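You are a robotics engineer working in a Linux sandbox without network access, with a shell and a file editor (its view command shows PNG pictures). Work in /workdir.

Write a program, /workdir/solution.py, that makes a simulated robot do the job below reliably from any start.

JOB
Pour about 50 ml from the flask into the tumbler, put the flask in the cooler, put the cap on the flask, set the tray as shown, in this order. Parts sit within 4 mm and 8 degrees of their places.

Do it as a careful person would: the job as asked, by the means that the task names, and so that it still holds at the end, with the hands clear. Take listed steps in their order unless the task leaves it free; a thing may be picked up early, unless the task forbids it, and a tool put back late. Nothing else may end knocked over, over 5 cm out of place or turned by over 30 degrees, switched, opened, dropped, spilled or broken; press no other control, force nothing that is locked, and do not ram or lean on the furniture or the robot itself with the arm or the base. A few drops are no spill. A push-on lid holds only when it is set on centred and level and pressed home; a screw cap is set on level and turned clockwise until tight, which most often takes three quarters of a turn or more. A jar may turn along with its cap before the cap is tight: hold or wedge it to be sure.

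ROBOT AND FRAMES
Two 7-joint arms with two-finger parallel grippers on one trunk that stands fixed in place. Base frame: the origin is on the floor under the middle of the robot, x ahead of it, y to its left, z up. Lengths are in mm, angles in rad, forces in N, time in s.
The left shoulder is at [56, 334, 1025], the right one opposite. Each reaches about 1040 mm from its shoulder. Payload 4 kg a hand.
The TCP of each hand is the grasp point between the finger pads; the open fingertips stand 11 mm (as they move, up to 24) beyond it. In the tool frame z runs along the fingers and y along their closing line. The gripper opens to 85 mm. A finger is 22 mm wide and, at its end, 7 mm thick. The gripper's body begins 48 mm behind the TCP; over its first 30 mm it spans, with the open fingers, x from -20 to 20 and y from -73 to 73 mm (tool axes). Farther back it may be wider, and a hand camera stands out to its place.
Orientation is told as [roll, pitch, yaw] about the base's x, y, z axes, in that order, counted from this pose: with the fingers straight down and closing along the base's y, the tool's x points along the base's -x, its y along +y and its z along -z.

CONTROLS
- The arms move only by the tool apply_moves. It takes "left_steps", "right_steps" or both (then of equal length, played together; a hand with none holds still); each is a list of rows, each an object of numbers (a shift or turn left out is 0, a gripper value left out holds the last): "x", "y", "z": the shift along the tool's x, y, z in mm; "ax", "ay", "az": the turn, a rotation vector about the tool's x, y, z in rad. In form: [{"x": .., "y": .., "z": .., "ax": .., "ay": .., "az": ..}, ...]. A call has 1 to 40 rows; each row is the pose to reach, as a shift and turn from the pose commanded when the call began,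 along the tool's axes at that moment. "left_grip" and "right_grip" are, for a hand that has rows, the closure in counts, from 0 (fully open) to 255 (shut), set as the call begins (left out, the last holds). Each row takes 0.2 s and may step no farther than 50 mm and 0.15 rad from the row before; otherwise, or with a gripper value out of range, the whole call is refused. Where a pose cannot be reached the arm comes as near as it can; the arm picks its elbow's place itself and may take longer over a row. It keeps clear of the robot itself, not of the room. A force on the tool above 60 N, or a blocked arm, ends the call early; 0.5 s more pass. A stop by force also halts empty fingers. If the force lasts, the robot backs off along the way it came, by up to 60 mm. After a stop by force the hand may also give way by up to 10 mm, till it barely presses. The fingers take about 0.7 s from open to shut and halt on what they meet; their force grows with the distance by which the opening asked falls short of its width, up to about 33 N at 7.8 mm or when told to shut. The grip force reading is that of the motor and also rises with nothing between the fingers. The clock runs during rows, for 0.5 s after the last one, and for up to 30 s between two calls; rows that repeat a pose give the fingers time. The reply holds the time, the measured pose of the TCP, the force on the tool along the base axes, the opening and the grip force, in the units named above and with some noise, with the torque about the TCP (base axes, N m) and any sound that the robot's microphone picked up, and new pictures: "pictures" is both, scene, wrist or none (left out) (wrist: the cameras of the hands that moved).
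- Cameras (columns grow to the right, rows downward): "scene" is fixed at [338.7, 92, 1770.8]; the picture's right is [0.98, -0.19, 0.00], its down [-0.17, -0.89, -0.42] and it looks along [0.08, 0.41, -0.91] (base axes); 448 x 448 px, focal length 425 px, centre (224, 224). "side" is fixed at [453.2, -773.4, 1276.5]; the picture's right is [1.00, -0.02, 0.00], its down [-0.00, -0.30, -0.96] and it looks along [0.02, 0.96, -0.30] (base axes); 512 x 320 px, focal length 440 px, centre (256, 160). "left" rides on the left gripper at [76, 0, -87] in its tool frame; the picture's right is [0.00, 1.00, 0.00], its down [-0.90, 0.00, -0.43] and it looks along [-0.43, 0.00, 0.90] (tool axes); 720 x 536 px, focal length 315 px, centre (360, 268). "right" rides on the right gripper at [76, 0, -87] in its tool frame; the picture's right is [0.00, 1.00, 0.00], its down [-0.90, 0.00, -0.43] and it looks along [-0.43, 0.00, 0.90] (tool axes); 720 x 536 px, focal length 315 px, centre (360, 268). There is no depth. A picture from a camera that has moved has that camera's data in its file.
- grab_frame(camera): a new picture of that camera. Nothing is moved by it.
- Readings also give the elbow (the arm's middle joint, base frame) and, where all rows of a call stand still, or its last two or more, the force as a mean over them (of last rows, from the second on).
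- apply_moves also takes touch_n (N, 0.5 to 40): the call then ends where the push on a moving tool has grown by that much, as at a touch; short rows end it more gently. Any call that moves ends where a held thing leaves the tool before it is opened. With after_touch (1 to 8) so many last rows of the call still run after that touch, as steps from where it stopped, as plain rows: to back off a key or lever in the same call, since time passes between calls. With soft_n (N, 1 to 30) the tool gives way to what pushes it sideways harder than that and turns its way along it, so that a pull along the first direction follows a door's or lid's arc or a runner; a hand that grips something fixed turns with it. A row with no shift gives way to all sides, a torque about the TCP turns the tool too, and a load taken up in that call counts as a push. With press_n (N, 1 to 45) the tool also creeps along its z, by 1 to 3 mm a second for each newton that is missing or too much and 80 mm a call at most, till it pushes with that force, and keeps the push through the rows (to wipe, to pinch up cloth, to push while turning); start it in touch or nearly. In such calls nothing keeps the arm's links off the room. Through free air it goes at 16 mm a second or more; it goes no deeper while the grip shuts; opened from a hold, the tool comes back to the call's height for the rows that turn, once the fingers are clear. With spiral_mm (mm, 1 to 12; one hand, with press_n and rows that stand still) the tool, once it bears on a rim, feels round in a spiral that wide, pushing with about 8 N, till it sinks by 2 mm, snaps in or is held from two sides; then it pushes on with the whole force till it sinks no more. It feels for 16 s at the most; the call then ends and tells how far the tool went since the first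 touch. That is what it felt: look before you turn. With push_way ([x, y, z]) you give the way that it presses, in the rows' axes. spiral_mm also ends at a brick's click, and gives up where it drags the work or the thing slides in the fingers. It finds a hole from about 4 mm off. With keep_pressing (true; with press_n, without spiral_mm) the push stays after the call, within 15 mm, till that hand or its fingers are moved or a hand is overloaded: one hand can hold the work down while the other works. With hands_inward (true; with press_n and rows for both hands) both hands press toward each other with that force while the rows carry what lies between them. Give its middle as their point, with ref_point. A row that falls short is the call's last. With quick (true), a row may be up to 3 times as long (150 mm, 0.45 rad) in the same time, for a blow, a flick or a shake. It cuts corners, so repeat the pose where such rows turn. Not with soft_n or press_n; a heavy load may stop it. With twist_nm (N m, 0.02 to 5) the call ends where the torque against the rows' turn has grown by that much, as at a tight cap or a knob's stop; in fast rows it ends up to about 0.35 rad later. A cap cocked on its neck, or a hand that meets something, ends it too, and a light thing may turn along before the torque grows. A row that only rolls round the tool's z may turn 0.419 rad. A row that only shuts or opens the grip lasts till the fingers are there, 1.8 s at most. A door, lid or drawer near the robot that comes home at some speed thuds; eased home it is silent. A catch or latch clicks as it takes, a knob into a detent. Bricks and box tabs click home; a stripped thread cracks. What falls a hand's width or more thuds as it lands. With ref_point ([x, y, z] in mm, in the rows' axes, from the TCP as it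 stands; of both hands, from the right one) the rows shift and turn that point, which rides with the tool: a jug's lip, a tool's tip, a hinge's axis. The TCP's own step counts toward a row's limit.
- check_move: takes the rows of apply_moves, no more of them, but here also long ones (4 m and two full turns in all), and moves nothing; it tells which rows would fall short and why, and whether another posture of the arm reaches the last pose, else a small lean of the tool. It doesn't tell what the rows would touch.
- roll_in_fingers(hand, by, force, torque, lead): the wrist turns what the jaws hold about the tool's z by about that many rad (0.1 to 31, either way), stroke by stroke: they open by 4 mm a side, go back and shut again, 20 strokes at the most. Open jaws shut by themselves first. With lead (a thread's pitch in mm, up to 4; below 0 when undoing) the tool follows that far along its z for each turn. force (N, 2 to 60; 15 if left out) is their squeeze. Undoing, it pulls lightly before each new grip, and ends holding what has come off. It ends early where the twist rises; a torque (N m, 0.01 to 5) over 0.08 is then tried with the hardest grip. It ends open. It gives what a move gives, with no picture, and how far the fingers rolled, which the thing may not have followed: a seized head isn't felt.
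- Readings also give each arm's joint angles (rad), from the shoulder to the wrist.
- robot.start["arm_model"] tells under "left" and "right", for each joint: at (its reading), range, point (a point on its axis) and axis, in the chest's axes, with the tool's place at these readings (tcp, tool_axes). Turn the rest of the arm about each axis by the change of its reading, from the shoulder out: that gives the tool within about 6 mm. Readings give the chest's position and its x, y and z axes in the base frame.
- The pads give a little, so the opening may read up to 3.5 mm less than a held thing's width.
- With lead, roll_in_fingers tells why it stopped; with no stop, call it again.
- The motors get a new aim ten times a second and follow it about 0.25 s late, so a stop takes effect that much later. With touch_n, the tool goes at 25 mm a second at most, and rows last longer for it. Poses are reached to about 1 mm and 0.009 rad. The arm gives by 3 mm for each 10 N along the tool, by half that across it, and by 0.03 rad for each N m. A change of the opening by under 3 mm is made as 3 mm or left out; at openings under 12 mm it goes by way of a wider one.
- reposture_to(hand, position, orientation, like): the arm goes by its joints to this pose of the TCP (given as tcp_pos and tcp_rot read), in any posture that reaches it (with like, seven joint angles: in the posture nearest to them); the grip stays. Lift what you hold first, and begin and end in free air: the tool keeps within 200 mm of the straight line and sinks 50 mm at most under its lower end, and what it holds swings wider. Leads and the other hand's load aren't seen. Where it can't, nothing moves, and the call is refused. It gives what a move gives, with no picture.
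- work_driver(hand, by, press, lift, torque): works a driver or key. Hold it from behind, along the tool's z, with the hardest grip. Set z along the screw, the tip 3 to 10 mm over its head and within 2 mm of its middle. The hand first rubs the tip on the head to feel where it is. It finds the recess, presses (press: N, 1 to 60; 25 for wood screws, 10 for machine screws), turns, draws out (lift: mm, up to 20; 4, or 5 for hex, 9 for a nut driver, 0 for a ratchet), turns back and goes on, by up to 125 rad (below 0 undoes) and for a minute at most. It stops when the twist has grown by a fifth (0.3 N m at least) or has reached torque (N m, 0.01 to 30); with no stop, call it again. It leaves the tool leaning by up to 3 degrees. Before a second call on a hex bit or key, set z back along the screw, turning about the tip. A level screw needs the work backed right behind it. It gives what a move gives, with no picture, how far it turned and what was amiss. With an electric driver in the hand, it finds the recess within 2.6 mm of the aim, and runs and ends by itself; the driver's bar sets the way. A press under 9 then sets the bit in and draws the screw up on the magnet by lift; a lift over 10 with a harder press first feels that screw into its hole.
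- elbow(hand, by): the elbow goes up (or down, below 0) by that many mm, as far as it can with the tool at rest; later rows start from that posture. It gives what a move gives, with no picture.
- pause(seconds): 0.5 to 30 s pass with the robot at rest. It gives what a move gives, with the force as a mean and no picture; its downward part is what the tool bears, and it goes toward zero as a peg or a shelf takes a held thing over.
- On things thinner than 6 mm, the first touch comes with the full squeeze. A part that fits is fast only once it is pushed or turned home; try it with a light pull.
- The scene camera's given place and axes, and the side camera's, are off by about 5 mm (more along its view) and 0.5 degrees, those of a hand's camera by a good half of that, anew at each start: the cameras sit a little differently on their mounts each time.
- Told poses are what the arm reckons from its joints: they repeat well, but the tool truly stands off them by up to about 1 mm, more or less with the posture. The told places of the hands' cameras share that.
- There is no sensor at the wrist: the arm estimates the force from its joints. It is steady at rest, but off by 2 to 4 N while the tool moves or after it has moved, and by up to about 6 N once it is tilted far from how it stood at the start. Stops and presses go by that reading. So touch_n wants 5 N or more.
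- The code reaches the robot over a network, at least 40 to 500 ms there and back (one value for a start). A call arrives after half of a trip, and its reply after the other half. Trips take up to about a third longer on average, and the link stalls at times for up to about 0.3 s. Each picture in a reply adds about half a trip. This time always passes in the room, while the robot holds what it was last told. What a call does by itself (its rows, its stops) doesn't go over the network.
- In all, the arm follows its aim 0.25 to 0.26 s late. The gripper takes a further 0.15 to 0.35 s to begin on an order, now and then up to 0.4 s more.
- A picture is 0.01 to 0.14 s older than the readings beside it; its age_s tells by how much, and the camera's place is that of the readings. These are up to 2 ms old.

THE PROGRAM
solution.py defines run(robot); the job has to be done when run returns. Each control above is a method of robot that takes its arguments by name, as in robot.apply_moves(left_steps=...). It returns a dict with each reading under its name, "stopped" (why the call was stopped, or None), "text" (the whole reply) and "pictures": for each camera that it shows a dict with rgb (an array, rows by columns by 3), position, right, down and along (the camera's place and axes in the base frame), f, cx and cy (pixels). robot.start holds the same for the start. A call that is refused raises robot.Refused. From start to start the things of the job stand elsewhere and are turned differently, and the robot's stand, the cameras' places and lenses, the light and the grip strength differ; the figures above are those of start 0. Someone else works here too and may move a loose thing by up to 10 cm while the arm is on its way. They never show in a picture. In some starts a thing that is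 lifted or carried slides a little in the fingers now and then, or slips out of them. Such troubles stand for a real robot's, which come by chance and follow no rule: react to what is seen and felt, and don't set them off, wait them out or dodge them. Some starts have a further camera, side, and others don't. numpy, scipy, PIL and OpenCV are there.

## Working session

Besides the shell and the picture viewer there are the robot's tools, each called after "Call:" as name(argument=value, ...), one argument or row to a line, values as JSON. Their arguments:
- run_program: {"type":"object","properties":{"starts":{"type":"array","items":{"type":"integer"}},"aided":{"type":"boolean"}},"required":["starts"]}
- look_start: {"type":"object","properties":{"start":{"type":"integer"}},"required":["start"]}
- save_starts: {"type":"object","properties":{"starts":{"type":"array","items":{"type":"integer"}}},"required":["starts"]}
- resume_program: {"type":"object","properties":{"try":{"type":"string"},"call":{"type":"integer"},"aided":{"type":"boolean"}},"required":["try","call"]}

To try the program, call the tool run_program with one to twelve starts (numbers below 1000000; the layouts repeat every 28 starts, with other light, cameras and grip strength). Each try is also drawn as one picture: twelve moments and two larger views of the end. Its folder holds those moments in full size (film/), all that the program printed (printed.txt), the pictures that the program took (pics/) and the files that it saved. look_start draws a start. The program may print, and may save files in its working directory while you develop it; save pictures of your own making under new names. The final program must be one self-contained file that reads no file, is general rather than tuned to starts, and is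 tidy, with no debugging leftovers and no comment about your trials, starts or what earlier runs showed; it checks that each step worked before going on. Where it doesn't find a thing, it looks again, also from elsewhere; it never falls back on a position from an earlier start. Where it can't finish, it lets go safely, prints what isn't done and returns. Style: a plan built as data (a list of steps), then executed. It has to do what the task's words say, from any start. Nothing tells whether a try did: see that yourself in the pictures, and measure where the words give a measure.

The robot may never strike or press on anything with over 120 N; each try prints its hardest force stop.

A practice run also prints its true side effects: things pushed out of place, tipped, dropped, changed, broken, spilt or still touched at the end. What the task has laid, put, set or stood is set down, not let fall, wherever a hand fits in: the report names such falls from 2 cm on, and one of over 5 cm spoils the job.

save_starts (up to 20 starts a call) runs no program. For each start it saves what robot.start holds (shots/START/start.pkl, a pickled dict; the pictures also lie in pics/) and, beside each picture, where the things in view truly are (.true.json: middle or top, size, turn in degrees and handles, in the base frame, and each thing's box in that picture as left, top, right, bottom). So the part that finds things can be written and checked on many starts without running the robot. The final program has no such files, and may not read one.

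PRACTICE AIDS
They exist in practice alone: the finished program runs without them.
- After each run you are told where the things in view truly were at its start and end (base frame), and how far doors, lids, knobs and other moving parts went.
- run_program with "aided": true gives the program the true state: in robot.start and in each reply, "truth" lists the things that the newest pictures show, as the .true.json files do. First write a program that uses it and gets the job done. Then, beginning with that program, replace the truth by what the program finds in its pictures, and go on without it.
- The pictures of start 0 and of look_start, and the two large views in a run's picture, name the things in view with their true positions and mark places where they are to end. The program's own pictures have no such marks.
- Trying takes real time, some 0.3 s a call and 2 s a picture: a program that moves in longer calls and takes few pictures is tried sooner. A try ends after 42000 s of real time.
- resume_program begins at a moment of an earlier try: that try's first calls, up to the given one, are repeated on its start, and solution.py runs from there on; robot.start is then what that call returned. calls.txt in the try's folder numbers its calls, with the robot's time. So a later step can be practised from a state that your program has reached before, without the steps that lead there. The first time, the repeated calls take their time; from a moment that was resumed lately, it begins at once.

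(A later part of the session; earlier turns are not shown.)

```bash
cd /workdir; cat src/h_pour.py src/z_plan.py; cat src/b_shapes.py
```

```text
# ---------------------------------------------------------------- pouring

LIP = np.array([12.5, 0.0, 138.0])
RIM = 68.0
FLASK_INSIDE = [Prism(3, 90, 7.5, half=(16, 16)), Prism(90, 116, 25, 12.5), Prism(116, 138, 12.5)]
TUMBLER_INSIDE = Prism(8, RIM, 21.35, 25.07)
LOOKING = 0.25
AWKWARD = 1.6
TILTS = (LOOKING, 0.55, 0.9, 1.1, 1.3, 1.5, 1.68)


@functools.cache
def flask_cells():
    """Points that fill the flask, one for each 8 cubic millimetres."""
    grid = np.mgrid[-23.5:24:1, -23:24:2, 4:138:4].reshape(3, -1).T
    return grid[np.min([part.distance(grid) for part in FLASK_INSIDE], axis=0) <= 0]


def brimming_tilt(ml):
    """The tilt at which that much juice reaches the flask's lip."""
    tilts = np.linspace(1.8, 0.9, 46)
    kept = [((LIP - flask_cells()) @ (-np.sin(tilt), 0, np.cos(tilt)) > 0).sum() * 0.008 for tilt in tilts]
    return np.interp(ml, kept, tilts)


def head_for(ml):
    """How many ml must stand above the lip for that many to run over it, as over a weir, in one dip."""
    return 7.8 + (ml + np.sqrt(ml ** 2 + 110 * ml)) / 2


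def juice_in(tumbler, view):
    """The ml in the tumbler, from the height at which the edge of the juice shows through its mouth."""
    levels = np.arange(TUMBLER_INSIDE.z0, 54, 0.25)
    dark = np.clip((view.camera.grey - view.tones) @ (1, -1, 0), 0, 1.1).astype(np.float32)
    contrast = []
    for level in levels:
        rings = apply(tumbler.pose, [TUMBLER_INSIDE.ring(level, inset) for inset in (1.2, 0.5, -0.5, -1.2)])
        edge = rings.mean(0)
        mouth = edge + (view.eye - edge) * (RIM - level) / (view.eye[2] - edge[:, 2:])
        seen = np.linalg.norm((mouth - tumbler.pos)[:, :2], axis=1) < 23
        change = (0.5, 0.5, -0.5, -0.5) @ view.sample(dark, view.project(rings))
        contrast.append(change[seen].sum() / (seen.sum() + 4))
    level = levels[np.argmax(contrast)]
    area = np.pi * TUMBLER_INSIDE.radius((level + levels[0]) / 2) ** 2
    return area * (level - levels[0]) / 1000 if max(contrast) > 0.2 else 0.0


def pouring_pose(held, tumbler, heading, floor, tilt):
    """The hand's pose that tilts the flask toward the tumbler.

    Near upright the flask is high and well back, where the camera looks into the tumbler. Then its lip
    comes over the tumbler, as low as it can while its foot stays `floor` above the table.
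    """
    floor = np.interp(tilt, (LOOKING, 1.1), (85, floor))
    height = max(RIM + 9, floor + LIP[2] * np.cos(tilt) + (25 - LIP[0]) * np.sin(tilt))
    back = np.interp(tilt, (LOOKING, 0.9), (95, 5))
    lip = upright(*tumbler.pos, heading) @ frame((-back, 0, height), (0, tilt, 0))
    return lip @ frame(-LIP) @ inverse(held.pose)


class Job(Handler):
    """The handling, and the pouring."""

    def plan_pouring(self, arm, held, spot, *without):
        """The cost of the best way to pour into the tumbler at that pose, and the hand's poses at TILTS."""
        tumbler = make("tumbler", spot)
        options = [[pouring_pose(held, tumbler, heading, floor, tilt) for tilt in TILTS]
                   for heading in np.arange(24) * np.pi / 12 for floor in (22, 45)]
        return self.cheapest(arm, options, arm.bulk(50, held), self.obstacles(self.nearest("tumbler"), *without) + [tumbler],
                             tumbler.pos[None] + UP * RIM)

    def take_flask(self, step):
        """Pick up the flask; before that, stand the tumbler elsewhere if there is no good way to pour where it is."""
        def later_cost(flask, arm, held, most=np.inf):
            pouring = self.plan_pouring(arm, held, self.nearest("tumbler").pose, flask)[0]
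            return self.plan_seating(arm, held, step.then, flask)[0] + pouring if pouring < most else np.inf

        flask, tumbler = self.nearest("flask"), self.nearest("tumbler")
        if not self.plan_grasp(flask, functools.partial(later_cost, flask, most=AWKWARD)):
            arm = self.arm_for(flask.pos)
            _, width, poses = next(grasps(flask))
            held = gripped(flask, poses[0], width)
            _, spot = min([(0.0, tumbler.pose), *self.free_spots(tumbler)],
                          key=lambda option: option[0] + self.plan_pouring(arm, held, option[1], flask)[0])
            if spot is not tumbler.pose:
                self.set_aside("tumbler", spot)
        self.juice = self.gauge_flask()
        return self.take("flask", later_cost)

    def gauge_flask(self):
        """Measure from two sides how high the juice stands in the flask; gives its ml."""
        for _ in range(3):
            flask = self.nearest("flask")
            arm = self.arm_for(flask.pos)
            own = np.arctan2(*(flask.pos - arm.shoulder)[1::-1])
            views = [self.look(flask.pos + UP * 60, 250, own + turn, [arm], 1.0) for turn in (0.9, -0.9)]
            juice, backing = fit(make("juice", raised(flask.pose, self.level)), views, (5, 5, 8, 0, 0, 0.08),
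                                 self.things(flask), reach=10.0)
            print('level', self.level, juice.pos - flask.pos, backing)
            if backing > 0.33:
                self.level = juice.pos[2] - TABLE
                self.loose[self.loose.index(flask)] = filled_flask(raised(juice.pose, -self.level), self.level)
                return 2.16 * (self.level - FLASK_INSIDE[0].z0)
            self.find_again(flask)
        raise Trouble("the juice in the flask is not to be seen")

    def aim_flask(self, arm):
        """Bring the flask to where the tumbler is seen; gives the hand's pose for each tilt, and the ml in the tumbler."""
        for _ in range(4):
            tumbler = self.nearest("tumbler")
            planned, poses = tumbler.pose, self.plan_pouring(arm, arm.held, tumbler.pose)[1]
            if poses is None:
                raise Trouble("there is no room to pour")
            self.go(arm, poses[0], then=poses[1:])
            view = self.watch(arm)
            if not self.confirm(tumbler, [view], 8.0):
                self.find_again(tumbler)
            elif gap(planned, tumbler.pose) < 5:
                floor = round(apply(poses[3] @ arm.held.pose, (25, 0, 0))[2] - TABLE)
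                heading = heading_of(poses[0] @ arm.held.pose @ frame(rot=(np.pi, 0, 0)))
                return functools.partial(pouring_pose, arm.held, tumbler, heading, floor), juice_in(tumbler, view)
        raise Trouble("the tumbler is not to be seen")

    def dip(self, arm, pose_at, brimming, steepest):
        """Tilt the flask past the brim, hold it for two seconds, and raise it briskly."""
        ready = min(1.3, brimming - 0.1)
        reply = arm.follow([[pose_at(tilt) for tilt in np.linspace(LOOKING, ready, 14)[1:]]], 15.0, 0.06)
        if not reply["stopped"] and stride(arm.pose, pose_at(ready), 4, 0.03) < 1:
            tilts = [*np.linspace(ready, steepest, 11)[1:], *[steepest] * 10, *np.linspace(steepest, 1.0, 10)[1:]]
            arm.play([pose_at(tilt) for tilt in tilts])
            ready = 1.0
        self.check_hold(arm)
        arm.follow([[pose_at(tilt) for tilt in np.linspace(ready, LOOKING, 10)[1:]]], 15.0, 0.06)

    def pour(self, step):
        """Pour in dips, the first a little short of what is wanted, and measure the tumbler after each."""
        arm = self.holder() or self.take_flask(step)
        pose_at, poured = self.aim_flask(arm)
        for _ in range(5):
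            print('poured %.1f of %.1f' % (poured, self.juice))
            if poured > 0.93 * step.ml:
                break
            kept = self.juice - head_for(step.ml - poured if poured else 0.85 * step.ml)
            self.dip(arm, pose_at, brimming_tilt(self.juice), brimming_tilt(kept))
            before, (pose_at, poured) = poured, self.aim_flask(arm)
            gone = max(0.0, poured - before)
            self.juice = min(self.juice + 20, kept + head_for(gone)) - gone
        if poured < 0.86 * step.ml:
            raise Trouble(f"only {poured:.0f} ml have gone in")
        print(f"The tumbler holds about {poured:.0f} ml.")


# ---------------------------------------------------------------- the plan

class Survey(NamedTuple):
    """The tray, the table and all the things are found."""
    name: str


class Pour(NamedTuple):
    """That many ml go from the flask into the tumbler; the flask stays in the hand for the step `then`."""
    name: str
    ml: float
    then: Put


COOLING = Put("flask in the cooler", "flask", "tray", (*SEATS["cooler"], FLOOR), 32, 2.5)
PLAN = [
    Survey("finding the things"),
    Pour("juice into the tumbler", 50.0, COOLING),
    COOLING,
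    Put("cap on the flask", "cap", "flask in the cooler", (0, 0, 124.6), 14, 0.7, 3.5),
    Put("far saucer", "saucer", "tray", (*SEATS["far saucer"], FLOOR), 5, 1.1),
    Put("near saucer", "saucer", "tray", (*SEATS["near saucer"], FLOOR), 5, 1.1),
    Put("cup on the far saucer", "cup", "far saucer", (0, 0, 12), 4, 2.0),
    Put("tumbler on the near saucer", "tumbler", "near saucer", (0, 0, 12), 4, 2.0),
    Put("plum pot", "pot", "tray", (*SEATS["pot"], FLOOR), 5, 1.2),
    Put("lid on the pot", "lid", "plum pot", (0, 0, 31.0), 5.5, 0.7, 3.0),
    Put("toothpick pot", "picks", "tray", (*SEATS["picks"], FLOOR), 12, 0.8),
    Put("far stirrer", "stirrer", "tray", (*SEATS["far tube"], FLOOR), 28, 0.7),
    Put("near stirrer", "stirrer", "tray", (*SEATS["near tube"], FLOOR), 28, 0.7),
    Put("handle", "handle", "tray", (0, 0, FLOOR), 18, 0.7, 3.5),
]
ACTIONS = {Survey: lambda job, step: job.survey(), Pour: Job.pour, Put: Job.put}
ATTEMPTS = 5


def carry_out(job, step):
    """Do a step, starting it over from the state that a trouble has left."""
    for attempt in range(ATTEMPTS):
        try:
            if attempt:
                job.recover(afresh=attempt % 2 == 0)
            return ACTIONS[type(step)](job, step)
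        except Exception as trouble:
            if attempt == ATTEMPTS - 1:
                raise
            print(f"{step.name}: {trouble}; trying again")


def run(robot):
    job, left = Job(robot), list(PLAN)
    try:
        while left:
            carry_out(job, left[0])
            del left[0]
    except Exception as trouble:
        print(f"Stopped: {trouble}. Not done: {', '.join(step.name for step in left)}.")
    job.withdraw()


# ---------------------------------------------------------------- the things and the hand

FLOOR = 8.0
SEATS = {"near saucer": (-98.0, -41.0), "far saucer": (-98.0, 41.0), "pot": (100.0, -40.0),
         "picks": (115.0, 48.0), "cooler": (52.0, 40.0), "near tube": (-37.0, -24.0),
         "far tube": (-37.0, 24.0), "handle": (0.0, 0.0)}
LEG = 68.0


def tray_parts():
    parts = [Prism(0, FLOOR, half=(145, 90), edges=""),
             Prism(FLOOR, 17, half=(145, 90), wall=5, edges="tIF"),
             Prism(FLOOR, 40, half=(31, 31), wall=3, at=SEATS["cooler"], edges="t"),
             Prism(FLOOR, 20, 17.7, wall=3.4, at=SEATS["picks"], edges="TIFB")]
    parts += [Prism(FLOOR, 13, 34.4, wall=4.5, at=SEATS[seat], edges="TIFB")
              for seat in ("near saucer", "far saucer", "pot")]
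    parts += [Prism(FLOOR, 36, 8.85, wall=4.95, at=SEATS[seat], edges="tisb") for seat in ("near tube", "far tube")]
    parts += [Prism(FLOOR, 26, 9.95, wall=4.5, at=(0, y), edges="ti") for y in (-LEG, LEG)]
    return parts


def rod(a, b, r=0.0, **shape):
    """A prism from a to b, which differ in y and z only."""
    a, b = np.array(a, float), np.array(b, float)
    return Prism(0, np.linalg.norm(b - a), r, at=a[:2], lift=a[2],
                 rot=(np.arctan2(a[1] - b[1], b[2] - a[2]), 0, 0), **shape)


def handle_parts():
    parts = [rod((0, -42, 165), (0, 42, 165), 10.3)]
    for side in (1, -1):
        bend = [(0, side * (44 + 24 * np.cos(a)), 141 + 24 * np.sin(a)) for a in np.linspace(0, np.pi / 2, 5)]
        parts.append(Prism(0, 141, 4.7, at=(0, side * LEG), edges="sb"))
        parts += [rod(a, b, 4.7, edges="s") for a, b in zip(bend, bend[1:])]
    return parts


SHAPES = {
    "tray": tray_parts(),
    "neighbours": [Prism(0, 50, half=(150, 300), at=(-650, 0)), Prism(0, 140, half=(150, 300), at=(640, 0)),
                   Prism(0, 280, half=(150, 120), at=(640, 180)), Prism(0, 900, half=(800, 50), at=(0, 305))],
    "unexplored": [Prism(0, 185, half=(700, 400)), Prism(0, 280, half=(700, 150), at=(0, 340))]
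    + [Prism(0, 280, half=(150, 150), at=(x, 200)) for x in (-610, 610)],
    "table": [Prism(-20, 0, 30, half=(430, 195), edges="t")],
    "leaflet": [rod((0, 0.5, 0.5), (0, 134, 264.5), half=(210, 0.5)),
                Prism(0, 240, half=(208, 32), at=(0, 160), edges=""), Prism(0, 120, half=(208, 32), at=(0, 96), edges="")],
    "flask": [Prism(0, 90, 9, half=(16, 16), edges="", clear=True), Prism(90, 116, 27, 14, edges="", clear=True),
              Prism(116, 138, 14, edges="", clear=True), Prism(115, 116, 13.9, edges="d", clear=True, seen=(0, 0.25)),
              Prism(87, 88, 9, half=(16, 16), edges="t", clear=True, seen=(0, 0.25))],
    "juice": [Prism(-1, 0, 7.5, half=(16, 16), edges="d", clear=True)],
    "saucer": [Prism(0, 12, 28.7, edges="bs"), Prism(12, 15.6, 28.7, wall=3.3, edges="tI")],
    "cup": [Prism(0, 67.6, 22.6, 27, edges="tbs")],
    "tumbler": [Prism(0, 57, 22.6, 26.2, edges="", clear=True), Prism(57, 65.6, 26.5, wall=0.3, edges="tb", clear=True),
                Prism(65.6, 68, 26.7, edges="", clear=True)],
    "pot": [Prism(0, 36, 28.5, wall=3.1, edges="tisb")],
    "lid": [Prism(0, 6.5, 25, edges=""), Prism(6.5, 11.4, 28.6), Prism(11.4, 19, 5.8, edges="s"),
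            Prism(19, 30, 8.6, edges="ts")],
    "picks": [Prism(0, 39.3, 13.5, edges="tsb"), Prism(39.3, 58, 8, edges="")],
    "cap": [Prism(0, 16.5, 18.4, wall=2.7, edges="tbsf"), Prism(14, 16.5, 18.4, edges="")],
    "stirrer": [Prism(0, 88, 3.25, edges="sb"), Prism(88, 106.4, 6.1)],
    "handle": handle_parts(),
    "bar": [Prism(-42, 42, 10.3)],
    "block": [Prism(0, 32, half=(38, 85))],
}
FLASK_RIMS = [Prism(0, 90.5, 12.5, half=(12.5, 12.5)), Prism(0, 118.5, 14), Prism(0, 138.3, 14)]


def make(kind, pose):
    return Body(kind, SHAPES[kind], pose)


def filled_flask(pose, level):
    """The glass hardly shows: the flask is known by its neck from above, and else by the top of its juice."""
    juice = Prism(level - 1, level, 7.5, half=(16, 16), edges="d", clear=True, seen=(0.25, 4))
    return Body("flask", SHAPES["flask"] + [juice], pose)


def fingertip(opening):
    """How far the fingertips stand beyond the TCP."""
    return 11 + 57 * (np.sqrt(1 - (opening / 114 - 0.1045) ** 2) - 0.767)


@functools.cache
def hand_parts(opening):
    """The gripper as its own camera sees it, in the tool frame."""
    tip, y = fingertip(opening), opening / 2
    parts = [Prism(-100, -47, half=(9, 22), edges=""), Prism(-100, -68, half=(15, 42), edges="")]
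    for side in (1, -1):
        parts += [Prism(tip - 37.5, tip, half=(11, 3.5), at=(0, side * (y + 3.5))),
                  Prism(tip - 38, tip - 6, half=(9, 3.5), at=(0, side * (y + 10.5)), edges=""),
                  Prism(tip - 51, tip - 36, half=(14, 14), at=(0, side * (y + 16)), edges=""),
                  rod((0, side * (y + 24), tip - 44), (0, side * (54 + y * 0.27), -70 - y * 0.45), half=(14, 7), edges=""),
                  rod((0, side * (y + 7), tip - 40), (0, side * 13, -84), half=(19.5, 7), edges="")]
    return parts


@functools.cache
def hand_skin(opening):
    """Points on the gripper, its camera and the wrist, in the tool frame."""
    gripper = [part.skin(7.0) for part in hand_parts(opening)]
    rear = [Prism(-119, -82, half=(14, 19), at=(-41, 0)), Prism(-113, -81, half=(17, 13), at=(84, 0)),
            Prism(-125, -105, half=(17, 6), at=(52, 0)), Prism(-166, -138, half=(22, 46), at=(58, 0)),
            Prism(-230, -100, 39), Prism(-355, -230, 50)]
    return np.vstack(gripper + [part.skin(14.0) for part in rear])
```

Call:
run_program(
  starts=[0,1,3,5,6],
  aided=true,
)

```text
start 0: the program ran to its end; ended at 753 s after 430 calls; force stops 0; side effects: none; picture: runs/017_start0/film.png
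truly, at the start (base frame, mm): flask middle [547.0, 230.0, 809.0], turned 73.0 degrees; tumbler middle [662.0, 232.0, 774.0], turned -140.0 degrees; cooler top [548.0, 475.0, 748.0], turned 133.0 degrees; bamboo drinks tray middle [483.0, 486.0, 760.0], turned -47.0 degrees; wooden saucer middle [249.0, 579.0, 748.0], turned 128.0 degrees; wooden saucer middle [309.0, 650.0, 748.0], turned 89.0 degrees; blue tea cup middle [444.0, 840.0, 774.0], turned 106.0 degrees; drink stirrer middle [214.0, 678.0, 799.0], turned -45.0 degrees; drink stirrer middle [248.0, 711.0, 799.0], turned -45.0 degrees; smoked plum pot middle [615.0, 304.0, 758.0], turned 141.0 degrees; toothpick pot middle [739.0, 219.0, 769.0], turned 117.0 degrees; wooden pot lid middle [814.0, 419.0, 755.0], turned -99.0 degrees; carrying handle middle [203.0, 723.0, 833.0], turned -45.0 degrees; drilled block middle [216.0, 710.0, 756.0], turned 45.0 degrees; cap middle [477.0, 299.0, 748.0], turned -175.0 degrees; folded blue t-shirt middle [-71.0, 757.0, 770.0], turned -44.0 degrees
truly, at the end (base frame, mm): flask middle [549.0, 475.0, 817.0], turned 133.0 degrees; tumbler middle [386.0, 531.0, 794.0], turned -98.0 degrees; cooler top [548.0, 475.0, 748.0], turned 133.0 degrees; bamboo drinks tray middle [483.0, 487.0, 760.0], turned -47.0 degrees; wooden saucer middle [387.0, 531.0, 756.0], turned 80.0 degrees; wooden saucer middle [447.0, 586.0, 756.0], turned 11.0 degrees; blue tea cup middle [447.0, 586.0, 794.0], turned 13.0 degrees; drink stirrer middle [441.0, 498.0, 802.0], turned 7.0 degrees; drink stirrer middle [476.0, 530.0, 802.0], turned 2.0 degrees; smoked plum pot middle [522.0, 386.0, 766.0], turned 78.0 degrees; toothpick pot middle [597.0, 434.0, 777.0], turned -126.0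 degrees; wooden pot lid middle [522.0, 386.0, 793.0], turned -86.0 degrees; carrying handle middle [483.0, 487.0, 836.0], turned -48.0 degrees; cap middle [549.0, 475.0, 881.0], turned -177.0 degrees; leaflet middle [628.0, 635.0, 873.0], turned -45.0 degrees
level 58.112317031626844 [-1.4  1.2 60.1] 0.4903885766094544
poured 0.0 of 123.2
poured 27.9 of 78.8
poured 46.4 of 55.9
poured 48.1 of 49.9
The tumbler holds about 48 ml.
pressed True 'snap' -0.4
far saucer: the tray was not seen where it had been; trying again
pressed True 'snap' -0.7
pressed True 'snap' 0.4
finding t 24 | [flask 39] | [tumbler 47] | juice int 62 | flask in  12 0.4 | [cap 38] | cap on th 34 0.0 | [saucer 21] | [tray 20] | far sauce 39 0.5 | [saucer 21] | near sauc 27 0.3 | [cup 25] | cup on th 28 0.2 | [tumbler 95] | tumbler o 27 0.4 | [pot 20] | plum pot 27 0.6 | [lid 82] | lid on th 33 0.0 | [picks 83] | toothpick 27 1.2 | [block 62] | far stirr 27 1.0 | [block 52] | near stir 27 0.6 | [block 98] | handle 34 0.0

start 1: the program ran to its end; ended at 765 s after 416 calls; force stops 0; side effects: none; picture: runs/017_start1/film.png
truly, at the start (base frame, mm): flask middle [387.0, -817.0, 809.0], turned 178.0 degrees; tumbler middle [247.0, -573.0, 774.0], turned -6.0 degrees; cooler top [447.0, -539.0, 748.0], turned 43.0 degrees; bamboo drinks tray middle [458.0, -474.0, 760.0], turned -137.0 degrees; wooden saucer middle [731.0, -149.0, 748.0], turned 45.0 degrees; wooden saucer middle [649.0, -374.0, 748.0], turned 130.0 degrees; blue tea cup middle [827.0, -399.0, 774.0], turned -101.0 degrees; drink stirrer middle [640.0, -223.0, 799.0], turned -133.0 degrees; drink stirrer middle [675.0, -255.0, 799.0], turned -133.0 degrees; smoked plum pot middle [346.0, -649.0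, 758.0], turned -71.0 degrees; toothpick pot middle [237.0, -737.0, 769.0], turned 54.0 degrees; wooden pot lid middle [293.0, -841.0, 755.0], turned 55.0 degrees; carrying handle middle [684.0, -210.0, 833.0], turned -133.0 degrees; leaflet middle [629.0, -624.0, 873.0], turned -137.0 degrees
truly, at the end (base frame, mm): flask middle [449.0, -538.0, 817.0], turned -48.0 degrees; tumbler middle [504.0, -378.0, 794.0], turned 36.0 degrees; cooler top [448.0, -539.0, 748.0], turned 43.0 degrees; bamboo drinks tray middle [458.0, -474.0, 760.0], turned -137.0 degrees; wooden saucer middle [503.0, -377.0, 756.0], turned 28.0 degrees; wooden saucer middle [559.0, -437.0, 756.0], turned 129.0 degrees; blue tea cup middle [559.0, -437.0, 794.0], turned -43.0 degrees; drink stirrer middle [470.0, -431.0, 802.0], turned -122.0 degrees; drink stirrer middle [501.0, -466.0, 802.0], turned -152.0 degrees; smoked plum pot middle [359.0, -512.0, 766.0], turned -13.0 degrees; toothpick pot middle [407.0, -587.0, 777.0], turned 67.0 degrees; wooden pot lid middle [358.0, -512.0, 794.0], turned 68.0 degrees; carrying handle middle [458.0, -474.0, 836.0], turned -137.0 degrees; cap middle [449.0, -538.0, 881.0], turned 108.0 degrees; leaflet middle [629.0, -624.0, 873.0], turned -137.0 degrees
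level 52.64549959331748 [-3.9 -4.1 58.3] 0.4077014017230726
poured 0.0 of 119.5
poured 51.5 of 77.9
The tumbler holds about 51 ml.
pressed True 'snap' 0.9
far saucer: the tray was not seen where it had been; trying again
pressed True 'snap' 0.4
pressed True 'snap' 0.8
finding t 24 | [flask 47] | [tumbler 34] | juice int 50 | flask in  12 1.0 | [cap 81] | cap on th 34 0.0 | [saucer 80] | [tray 42] | far sauce 39 0.4 | [saucer 58] | near sauc 27 1.2 | [cup 94] | cup on th 27 0.3 | [tumbler 43] | tumbler o 27 0.9 | [pot 36] | plum pot 27 0.3 | [lid 62] | lid on th 33 0.0 | [picks 32] | toothpick 27 0.1 | [block 40] | far stirr 27 0.4 | [block 44] | near stir 27 0.9 | [block 55] | handle 33 0.0

start 3: the program ran to its end; ended at 984 s after 564 calls; force stops 0; side effects: none; picture: runs/017_start3/film.png
truly, at the start (base frame, mm): flask middle [617.0, -476.0, 809.0], turned -7.0 degrees; tumbler middle [582.0, -298.0, 774.0], turned -170.0 degrees; cooler top [694.0, -131.0, 748.0], turned 99.0 degrees; bamboo drinks tray middle [647.0, -86.0, 760.0], turned -81.0 degrees; wooden saucer middle [588.0, 129.0, 748.0], turned -98.0 degrees; wooden saucer middle [674.0, 129.0, 748.0], turned 91.0 degrees; blue tea cup middle [876.0, 193.0, 774.0], turned 66.0 degrees; drink stirrer middle [642.0, 208.0, 799.0], turned -88.0 degrees; drink stirrer middle [690.0, 210.0, 799.0], turned -88.0 degrees; smoked plum pot middle [642.0, -385.0, 758.0], turned 129.0 degrees; toothpick pot middle [699.0, -286.0, 769.0], turned 66.0 degrees; wooden pot lid middle [821.0, -423.0, 755.0], turned 101.0 degrees; carrying handle middle [665.0, 249.0, 833.0], turned -88.0 degrees; drilled block middle [665.0, 231.0, 756.0], turned 2.0 degrees
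truly, at the end (base frame, mm): flask middle [694.0, -130.0, 817.0], turned 7.0 degrees; tumbler middle [590.0, 5.0, 794.0], turned -132.0 degrees; cooler top [695.0, -131.0, 748.0], turned 99.0 degrees; bamboo drinks tray middle [647.0, -86.0, 760.0], turned -81.0 degrees; wooden saucer middle [672.0, 17.0, 756.0], turned -119.0 degrees; wooden saucer middle [591.0, 5.0, 756.0], turned 99.0 degrees; blue tea cup middle [673.0, 18.0, 794.0], turned 105.0 degrees; drink stirrer middle [665.0, -45.0, 802.0], turned -171.0 degrees; drink stirrer middle [689.0, 167.0, 799.0], turned -104.0 degrees; smoked plum pot middle [623.0, -191.0, 766.0], turned -163.0 degrees; toothpick pot middle [712.0, -192.0, 777.0], turned 136.0 degrees; wooden pot lid middle [623.0, -191.0, 793.0], turned 140.0 degrees; carrying handle middle [673.0, 210.0, 833.0], turned -103.0 degrees; scrubbing brush middle [465.0, -620.0, 779.0], turned -90.0 degrees; folded blue t-shirt middle [485.0, 486.0, 770.0], turned -89.0 degrees; handle divider middle [610.0, -595.0, 809.0], turned -90.0 degrees
level 64.33469232814798 [ 1.8 -0.  64.9] 0.5154456538041767
poured 0.0 of 133.7
poured 45.1 of 91.5
poured 47.2 of 83.8
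The tumbler holds about 47 ml.
pressed True 'snap' 0.2
far saucer: the tray was not seen where it had been; trying again
pressed True 'snap' -1.3
near stirrer: the stirrer could not be grasped; trying again
near stirrer: the stirrer could not be grasped; trying again
near stirrer: the stirrer could not be grasped; trying again
near stirrer: the stirrer could not be grasped; trying again
Stopped: the stirrer could not be grasped. Not done: near stirrer, handle.
finding t 38 | [flask 68] | [tumbler 44] | juice int 72 | flask in  12 1.0 | [cap 57] | cap on th 39 0.0 | [saucer 24] | [tray 28] | far sauce 34 0.8 | [saucer 44] | near sauc 27 0.8 | [cup 28] | cup on th 27 0.8 | [tumbler 66] | tumbler o 31 1.1 | [pot 26] | plum pot 27 0.2 | [lid 57] | lid on th 33 0.0 | [picks 85] | toothpick 27 0.6 | [block 70] | far stirr 38 0.3 | [block 37]

start 5: the program ran to its end; ended at 820 s after 438 calls; force stops 1, the hardest at 60 N; side effects: none; picture: runs/017_start5/film.png
truly, at the start (base frame, mm): flask middle [456.0, -455.0, 809.0], turned 178.0 degrees; tumbler middle [506.0, -358.0, 774.0], turned 174.0 degrees; cooler top [610.0, -147.0, 748.0], turned 90.0 degrees; bamboo drinks tray middle [570.0, -95.0, 760.0], turned -90.0 degrees; wooden saucer middle [415.0, 32.0, 748.0], turned -75.0 degrees; wooden saucer middle [534.0, 112.0, 748.0], turned 112.0 degrees; blue tea cup middle [623.0, 111.0, 774.0], turned 163.0 degrees; drink stirrer middle [558.0, 234.0, 799.0], turned -85.0 degrees; drink stirrer middle [606.0, 238.0, 799.0], turned -85.0 degrees; smoked plum pot middle [591.0, -366.0, 758.0], turned 175.0 degrees; toothpick pot middle [445.0, -62.0, 769.0], turned -11.0 degrees; wooden pot lid middle [595.0, -469.0, 755.0],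 turned 29.0 degrees; carrying handle middle [579.0, 276.0, 833.0], turned -85.0 degrees; drilled block middle [580.0, 258.0, 756.0], turned 5.0 degrees; cap middle [432.0, -238.0, 748.0], turned 160.0 degrees
truly, at the end (base frame, mm): flask middle [610.0, -146.0, 817.0], turned -91.0 degrees; tumbler middle [529.0, 3.0, 794.0], turned -157.0 degrees; cooler top [610.0, -147.0, 748.0], turned 90.0 degrees; bamboo drinks tray middle [570.0, -95.0, 760.0], turned -90.0 degrees; wooden saucer middle [610.0, 4.0, 756.0], turned -75.0 degrees; wooden saucer middle [530.0, 3.0, 756.0], turned 113.0 degrees; blue tea cup middle [610.0, 4.0, 794.0], turned 149.0 degrees; drink stirrer middle [596.0, -57.0, 802.0], turned -30.0 degrees; drink stirrer middle [611.0, 238.0, 799.0], turned -88.0 degrees; smoked plum pot middle [530.0, -195.0, 766.0], turned -126.0 degrees; toothpick pot middle [618.0, -210.0, 777.0], turned 65.0 degrees; wooden pot lid middle [530.0, -195.0, 793.0], turned 59.0 degrees; carrying handle middle [586.0, 280.0, 833.0], turned -88.0 degrees; drilled block middle [587.0, 259.0, 756.0], turned 2.0 degrees; handle divider middle [510.0, -595.0, 809.0], turned -90.0 degrees; folded blue t-shirt middle [385.0, 486.0, 770.0], turned -89.0 degrees
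level 66.08112179079785 [ 0.8  0.3 72.7] 0.5434268774890918
juice into the tumbler: the flask could not be grasped; trying again
level 51.421264599728715 [ 8.8 -4.2 56.8] 0.3313022278698633
poured 0.0 of 116.3
poured 63.7 of 72.6
The tumbler holds about 64 ml.
pressed True 'snap' 0.1
far saucer: the tray was not seen where it had been; trying again
pressed True 'snap' -1.4
near stirrer: the hand did not arrive (stopped in row 5 (left hand): the force on the tool passed its limit at 60 N (the readings are from after the stop); the commanded pose is now the measured one); trying again
near stirrer: the hand did not arrive (out of reach); trying again
near stirrer: the hand did not arrive (out of reach); trying again
near stirrer: the hand did not arrive (out of reach); trying again
Stopped: the hand did not arrive (out of reach). Not done: near stirrer, handle.
finding t 40 | [flask 26] | [tumbler 53] | juice int 85 | flask in  12 1.3 | [cap 46] | cap on th 38 0.0 | [tray 49] | far sauce 33 0.1 | [saucer 26] | near sauc 27 0.3 | [cup 72] | cup on th 36 1.1 | [tumbler 74] | tumbler o 31 0.2 | [pot 23] | plum pot 27 0.3 | [lid 42] | lid on th 33 0.0 | toothpick 21 0.5 | [block 47] | far stirr 30 1.4 | [block 73]

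start 6: the program ran to its end; ended at 928 s after 467 calls; force stops 0; side effects: none; picture: runs/017_start6/film.png
truly, at the start (base frame, mm): flask middle [556.0, -338.0, 809.0], turned -29.0 degrees; tumbler middle [628.0, -246.0, 774.0], turned -86.0 degrees; cooler top [710.0, -97.0, 748.0], turned 90.0 degrees; bamboo drinks tray middle [670.0, -45.0, 760.0], turned -90.0 degrees; wooden saucer middle [784.0, 342.0, 748.0], turned 72.0 degrees; wooden saucer middle [622.0, 163.0, 748.0], turned 46.0 degrees; blue tea cup middle [877.0, 244.0, 774.0], turned 139.0 degrees; drink stirrer middle [609.0, 261.0, 799.0], turned -89.0 degrees; drink stirrer middle [657.0, 262.0, 799.0], turned -89.0 degrees; smoked plum pot middle [713.0, -255.0, 758.0], turned 93.0 degrees; toothpick pot middle [626.0, -388.0, 769.0], turned -37.0 degrees; wooden pot lid middle [820.0, -383.0, 755.0], turned 74.0 degrees; carrying handle middle [632.0, 302.0, 833.0], turned -89.0 degrees; folded blue t-shirt middle [485.0, 536.0, 770.0], turned -89.0 degrees; folded white t-shirt middle [491.0, 542.0, 750.0], turned -91.0 degrees; pink t-shirt middle [495.0, 807.0, 770.0], its own corners (two of the hem, then the upper outer ends) [[441.0, 791.0, 741.0], [453.0, 853.0, 741.0], [477.0, 903.0, 741.0], [539.0, 790.0, 741.0]], the middle of its top edge [483.0, 858.0, 773.0], 21% lying open
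truly, at the end (base frame, mm): flask middle [711.0, -97.0, 817.0], turned 0.0 degrees; tumbler middle [628.0, 53.0, 794.0], turned -72.0 degrees; cooler top [710.0, -97.0, 748.0], turned 90.0 degrees; bamboo drinks tray middle [670.0, -45.0, 760.0], turned -90.0 degrees; wooden saucer middle [629.0, 53.0, 756.0], turned 28.0 degrees; wooden saucer middle [711.0, 52.0, 756.0], turned 16.0 degrees; blue tea cup middle [712.0, 53.0, 794.0], turned 109.0 degrees; drink stirrer middle [648.0, -9.0, 802.0], turned 165.0 degrees; drink stirrer middle [697.0, -8.0, 802.0], turned 165.0 degrees; smoked plum pot middle [631.0, -145.0, 766.0], turned 153.0 degrees; toothpick pot middle [719.0, -160.0, 777.0], turned 8.0 degrees; wooden pot lid middle [631.0, -145.0, 793.0], turned 74.0 degrees; carrying handle middle [670.0, -45.0, 836.0], turned -90.0 degrees; scrubbing brush middle [465.0, -570.0, 779.0], turned -90.0 degrees; folded blue t-shirt middle [485.0, 536.0, 770.0], turned -89.0 degrees; handle divider middle [610.0, -545.0, 809.0], turned -90.0 degrees
level 69.23697743664559 [ 0.8 -0.4 69.1] 0.5275315983508643
poured 0.0 of 142.9
poured 43.4 of 100.4
poured 48.1 of 92.5
The tumbler holds about 48 ml.
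pressed True 'snap' 0.5
far saucer: the tray was not seen where it had been; trying again
pressed True 'snap' -1.0
pressed True 'snap' 0.9
finding t 34 | [flask 21] | [tumbler 78] | juice int 62 | flask in  12 1.0 | [cap 23] | cap on th 39 0.0 | [saucer 65] | [tray 63] | far sauce 40 0.6 | [saucer 58] | near sauc 27 0.8 | [cup 72] | cup on th 27 1.0 | [tumbler 33] | tumbler o 41 0.4 | [pot 96] | plum pot 27 0.5 | [lid 60] | lid on th 33 0.0 | [picks 60] | toothpick 28 0.3 | [block 42] | far stirr 30 3.0 | [block 46] | near stir 27 2.9 | [block 68] | handle 35 0.0
```

```bash
cd /workdir; cat lg.py; ls runs/017_start3 runs/017_start5; cat src/c_fit.py
```

```text
from dev import *
import sys
np.set_printoptions(precision=1)
class Dbg:
    def __init__(s,r):
        s.r=r; d=L(f'runs/{r}/dbg.pkl'); s.log,s.views,s.fits=d['log'],d['views'],d['fits']
    def view(s,i):
        e=s.views[i]; c=Camera(); c.mount=e['mount']; c.grey=e['grey']; T=e['told']
        v=View(dict(rgb=cv2.imdecode(e['png'],1),position=T[:3,3],right=T[:3,0],down=T[:3,1],along=T[:3,2],f=e['f'],cx=e['centre'][0]+.5,cy=e['centre'][1]+.5),c,Body('hand',hand_parts(round(e['open'],1)),e['hand']))
        v.things=[s.body(k,p,e) for k,p in e['things']]; v.held=e['held'] and s.body(e['held'][0],e['hand']@e['held'][1],e); return v
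    def body(s,k,p,e): return filled_flask(p,e['level']) if k=='flask' else make(k,p)
    def show(s,a,b):
        for e in s.log[a:b]:
            by=[x for x in e['by'] if x not in('play','follow','call','view','<module>')][-2:]
            o=f"{e['n']} {e['arm'][0]} {'/'.join(by)} "
            if e['control']=='grab_frame':
                i=[k for k,v in enumerate(s.views) if v['n']==e['n']]; o+=f'view{i}'
                for f in s.fits:
                    if f['views']==i: d=inverse(f['before'])@f['after']; o+=f" {f['kind']} {f['s']:.2f} {f['after'][:3,3]-f['before'][:3,3]} {np.degrees(np.linalg.norm(rotvec_of(d))):.1f}d"
            else: o+=f"{e['control'] if e['control']!='apply_moves' else ''} {e['opt'] or ''} {e['pose'][:3,3]} w{e['open']} F{e['force']} {e['extra'] or ''}"
            print(o)
    def pics(s,idx,cols=3,sc=.9,crop=None,over=True):
        ims=[]
        for i in idx:
            v=s.view(i); F=[f for f in s.fits if f['views']==[i]]
            B=[s.body(f['kind'],f['after'],s.views[i]) for f in F if f['kind']!='tray'][-1:] if over else []
            im=overlay(v,B,[t for t in v.things if not B or gap(t.pose,B[0].pose)>9],sc=sc,crop=crop,flip=True); cv2.putText(im,str(i),(5,20),0,.7,(255,255,0),2); ims.append(im)
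        grid(ims,cols)
if __name__=='__main__':
    D=Dbg(sys.argv[1]); a=list(map(int,sys.argv[2:]))
    for x,y in zip(a[::2],a[1::2]): D.show(x,y)
runs/017_start3:
calls.txt
dbg.pkl
film
film.png
pics
printed.txt
solution.py

runs/017_start5:
calls.txt
dbg.pkl
film
film.png
pics
printed.txt
solution.py


# ---------------------------------------------------------------- fitting shapes to pictures

CLOUD = np.vstack([np.zeros(6), np.random.default_rng(0).uniform(-1, 1, (1500, 6))])


def tool_pose(reading, hand):
    rot = Rotation.from_euler("xyz", reading[hand + "_tcp_rot"]).as_matrix() @ np.diag([-1.0, 1.0, -1.0])
    return frame(reading[hand + "_tcp_pos"], rot)


class Camera:
    """What is learnt about a camera: the error of its mount, and the table's colour in its pictures."""

    def __init__(self):
        self.mount, self.grey = np.eye(4), None


class View:
    """A picture with its camera's place, and the hand that stands in it."""

    def __init__(self, picture, camera, hand=None):
        self.rgb = np.asarray(picture["rgb"])
        self.smooth = cv2.GaussianBlur(np.sqrt(self.rgb.astype(np.float32) / 255), (0, 0), 0.7)
        axes = np.array([picture[k] for k in ("right", "down", "along")], float).T
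        self.told = frame(picture["position"], Rotation.from_matrix(axes).as_matrix())
        self.camera, self.hand = camera, hand
        self.f, self.centre = picture["f"], np.array([picture["cx"], picture["cy"]]) - 0.5

    def tones(self):
        """Lightness, red less green and green less blue, all as logarithms."""
        r, g, b = np.moveaxis(2 * np.log(self.smooth + 0.02), -1, 0)
        return np.dstack([(r + g + b) / 3, r - g, g - b])

    @property
    def pose(self):
        return self.told @ self.camera.mount

    @property
    def eye(self):
        return self.pose[:3, 3]

    def project(self, points):
        p = unapply(self.pose, points)
        return self.centre + self.f * p[..., :2] / np.maximum(p[..., 2:], 1e-3)

    def shows(self, pixels, border=3):
        return ((pixels > border) & (pixels < np.array(self.rgb.shape[1::-1]) - 1 - border)).all(-1)

    def uncovered(self, bodies):
        """1 for the pixels that neither the hand nor these bodies cover."""
        mask = np.ones(self.rgb.shape[:2], np.uint8)
        for body in list(bodies) + ([self.hand] if self.hand else []):
            for part in body.parts:
                points = apply(body.pose, part.skin(20.0))
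                pixels = self.project(points[unapply(self.pose, points)[:, 2] > 15])
                if len(pixels) > 2 and not part.clear:
                    cv2.fillConvexPoly(mask, cv2.convexHull(pixels.astype(np.int32)), 0)
        return np.pad(cv2.erode(mask, np.ones((5, 5)))[1:-1, 1:-1], 1).astype(np.float32)

    def sample(self, image, pixels):
        pixels = pixels.astype(np.float32)
        return cv2.remap(image, pixels[..., 0], pixels[..., 1], cv2.INTER_LINEAR, borderMode=cv2.BORDER_REPLICATE)


class Trace:
    """A body's lines in one view, with the strength of the picture's edges across them."""

    STEP = 0.5

    def __init__(self, view, body, others, reach):
        rows = body.lines(view.eye, list(others) + ([view.hand] if view.hand else []))
        rows = rows[view.shows(view.project(rows[:, :3]))]
        self.view, self.points = view, rows[:, :3]
        self.pixels = view.project(self.points)
        along = unit(view.project(self.points + rows[:, 3:6] * 0.1) - self.pixels)
        self.normal = along[:, ::-1] * (1, -1)
        self.bright = np.sign(((view.project(self.points + rows[:, 6:] * 0.1) - self.pixels) * self.normal).sum(1))
        camera = view.pose
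        p = unapply(camera, self.points)
        slope = np.c_[self.normal, -(self.normal * p[:, :2]).sum(1) / p[:, 2]] * view.f / p[:, 2:]
        self.push = slope @ camera[:3, :3].T
        self.scale = view.f / p[:, 2]
        count = int(np.ceil(reach / self.STEP)) + 2
        self.offsets = np.arange(-count, count + 1) * self.STEP
        self.strength = np.zeros((len(rows), len(self.offsets)))
        if len(rows):
            line = self.pixels[:, None] + self.offsets[:, None] * self.normal[:, None]
            profile = sum(view.sample(view.smooth, line + along[:, None] * k) for k in (-1, 0, 1)) / 3
            change = np.gradient(profile, self.STEP, axis=1)
            light = change.mean(-1)
            strength = np.sqrt(light ** 2 + 4 * change.var(-1))
            self.strength = np.where(self.bright[:, None] * light < 0, 0, strength)

    def __len__(self):
        return len(self.points)

    def jacobian(self, pivot):
        """Pixels across each line for a shift of the body and for a turn about the pivot."""
        return np.c_[self.push, np.cross(self.points - pivot, self.push)]

    def match(self, spread):
        """Offset and weight of the likeliest edge across each point."""
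        s = self.strength
        peak = (s[:, 1:-1] >= s[:, :-2]) & (s[:, 1:-1] > s[:, 2:])
        merit = peak * np.minimum(s[:, 1:-1], 0.04) * np.exp(-0.5 * (self.offsets[1:-1] / spread) ** 2)
        best = merit.argmax(1) + 1
        a, b, c = (s[np.arange(len(s)), best + k] for k in (-1, 0, 1))
        offset = self.offsets[best] + self.STEP * np.clip(0.5 * (a - c) / (a - 2 * b + c - 1e-9), -1, 1)
        return offset, (merit.max(1) > 0) * np.clip((b - 0.004) / 0.012, 0, 1)


def solve_step(jacobian, offset, weight, sigma, so_far, spread):
    """A robust least-squares step, with each value drawn back to 0 as by its sigma."""
    prior = 1 / np.maximum(sigma, 1e-7) ** 2
    step = np.zeros(len(sigma))
    for _ in range(4):
        w = weight / (1 + ((offset - jacobian @ step) / (0.5 * spread)) ** 2) ** 2
        normal = (jacobian.T * w) @ jacobian + np.diag(prior)
        step = np.linalg.solve(normal, jacobian.T @ (w * offset) - prior * so_far)
    return step, normal


def support(traces):
    """The share of the traced points that have an edge close by."""
    found = 0.0
    for trace in traces:
        offset, weight = trace.match(1.5)
        found += (weight * np.exp(-0.5 * (offset / 0.9) ** 2)).sum()
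    return found / (sum(map(len, traces)) + 8)


def fit(body, views, sigma, others=(), axes=np.eye(3), pivot=None, reach=4.0):
    """Move a body onto the edges in the views; gives it and its support.

    sigma tells how far it may shift along and turn about the axes (through the pivot).
    """
    pivot = body.pos if pivot is None else pivot
    sigma, total = np.array(sigma, float), np.zeros(6)
    free = sigma > 0
    basis = np.kron(np.eye(2), axes)[:, free]
    start = body.pose
    scales = [view.f / np.linalg.norm(view.eye - body.pos) for view in views]
    for spread in (None, 2.0, 1.5, 1.0, 1.0, 0.8):
        traces = [Trace(view, body, others, 1.5 * reach * scale if spread is None else 4)
                  for view, scale in zip(views, scales)]
        traces = [trace for trace in traces if len(trace) > 3]
        if not traces:
            return body, 0.0
        jacobians = [trace.jacobian(pivot + axes @ total[:3]) @ basis for trace in traces]
        if spread is None:
            total[free] = best_guess(traces, jacobians, sigma[free], reach)
        else:
            offset, weight = np.hstack([trace.match(spread) for trace in traces])
            total[free] += solve_step(np.vstack(jacobians), offset, weight, sigma[free], total[free], spread)[0]
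        body = body.at(shifted(turned(start, axes @ total[3:], pivot), axes @ total[:3]))
    return body, support([Trace(trace.view, body, others, 3) for trace in traces])


def best_guess(traces, jacobians, sigma, reach):
    """The step, out of a cloud of steps, that puts the lines on the strongest edges."""
    lever = np.sqrt((np.vstack(jacobians) ** 2).mean(0)) / np.mean([trace.scale.mean() for trace in traces])
    span = np.minimum(2 * sigma, reach / np.maximum(1.5 * lever, 1e-6))
    steps = CLOUD[:, :len(sigma)] * span
    merit = -0.01 * ((steps / sigma) ** 2).sum(1) * sum(map(len, traces))
    for trace, jacobian in zip(traces, jacobians):
        s = np.clip(trace.strength / 0.03, 0, 1)
        s = cv2.GaussianBlur(s.astype(np.float32), (0, 1), 1.5)
        every = max(1, len(trace) // 150)
        index = np.clip(np.rint((steps @ jacobian[::every].T - trace.offsets[0]) / trace.STEP), 0, s.shape[1] - 1)
        merit += every * s[np.arange(0, len(s), every), index.astype(int)].sum(1)
    return steps[merit.argmax()]


def track_flask(flask, view, axes, pinch):
    """The held flask, moved between the pads if its faint rims then lie clearly better on the picture's edges."""
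    rims = [apply(flask.pose, rim.ring(rim.z1)) for rim in FLASK_RIMS]
    points = np.vstack(rims)
    tx, ty = np.vstack([unit(np.roll(pixels, 1, 0) - np.roll(pixels, -1, 0)) for pixels in map(view.project, rims)]).T
    grey = cv2.GaussianBlur(view.smooth.mean(-1), (0, 0), 1.0)
    slopes = [cv2.Sobel(grey, cv2.CV_32F, dx, 1 - dx, scale=1 / 8) for dx in (1, 0)]
    shifts = np.mgrid[-6:6.1:0.4, -0.6:0.7:0.4, -14:4.3:0.7].reshape(3, -1).T
    choices = []
    for tilt in np.arange(-14, 15) * 0.01:
        turn = turned(np.eye(4), axes[:, 1] * tilt, pinch)
        pixels = view.project(apply(turn, points) + (shifts @ axes.T)[:, None])
        dx, dy = (view.sample(slope, pixels) for slope in slopes)
        merit = np.clip((np.abs(dx * ty - dy * tx) - np.abs(dx * tx + dy * ty)) / 0.006, 0, 1).mean(1)
        merit -= 0.006 * np.abs(shifts[:, 0]) + 0.002 * np.abs(shifts[:, 2]) + 0.25 * abs(tilt)
        choices.append((merit.max(), shifted(turn @ flask.pose, axes @ shifts[merit.argmax()])))
        if tilt == 0:
            choices.append((merit[np.abs(shifts).max(1) < 2.2].max() + 0.06, flask.pose))
    return flask.at(max(choices, key=first)[1])


def calibrate(tray, views):
    """Fit the tray and the mounts of the cameras together; gives the tray and its support."""
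    cameras = list(dict.fromkeys(view.camera for view in views))
    sigma = np.r_[4, 4, 0.01, 0.001, 0.001, 0.03, [3, 3, 3, 0.006, 0.006, 0.006] * len(cameras),
                  [0.3, 0.3, 0.3, 0.0005, 0.0005, 0.0005] * len(views)]
    total = np.zeros(len(sigma))
    for spread in (7, 6, 5, 4, 3, 2, 1.5, 1, 1):
        jacobians, matches = [], []
        for i, view in enumerate(views):
            trace = Trace(view, tray, (), 2 * spread)
            jacobian = np.zeros((len(trace), len(sigma) // 6, 6))
            own = 1 + cameras.index(view.camera)
            jacobian[:, 0] = trace.jacobian(tray.pos)
            jacobian[:, own] = -trace.jacobian(view.eye) @ np.kron(np.eye(2), view.pose[:3, :3])
            jacobian[:, 1 + len(cameras) + i] = jacobian[:, own]
            jacobians.append(jacobian.reshape(-1, len(sigma)))
            matches.append(trace.match(spread))
        step = solve_step(np.vstack(jacobians), *np.hstack(matches), sigma, total, spread)[0]
        total += step
        steps = step.reshape(-1, 2, 3)
        tray = tray.at(shifted(turned(tray.pose, steps[0, 1], tray.pos), steps[0, 0]))
        for pose, change in zip([camera.mount for camera in cameras] + [view.told for view in views], steps[1:]):
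            pose[:] = pose @ frame(*change)
    return tray, support([Trace(view, tray, (), 3) for view in views])
```

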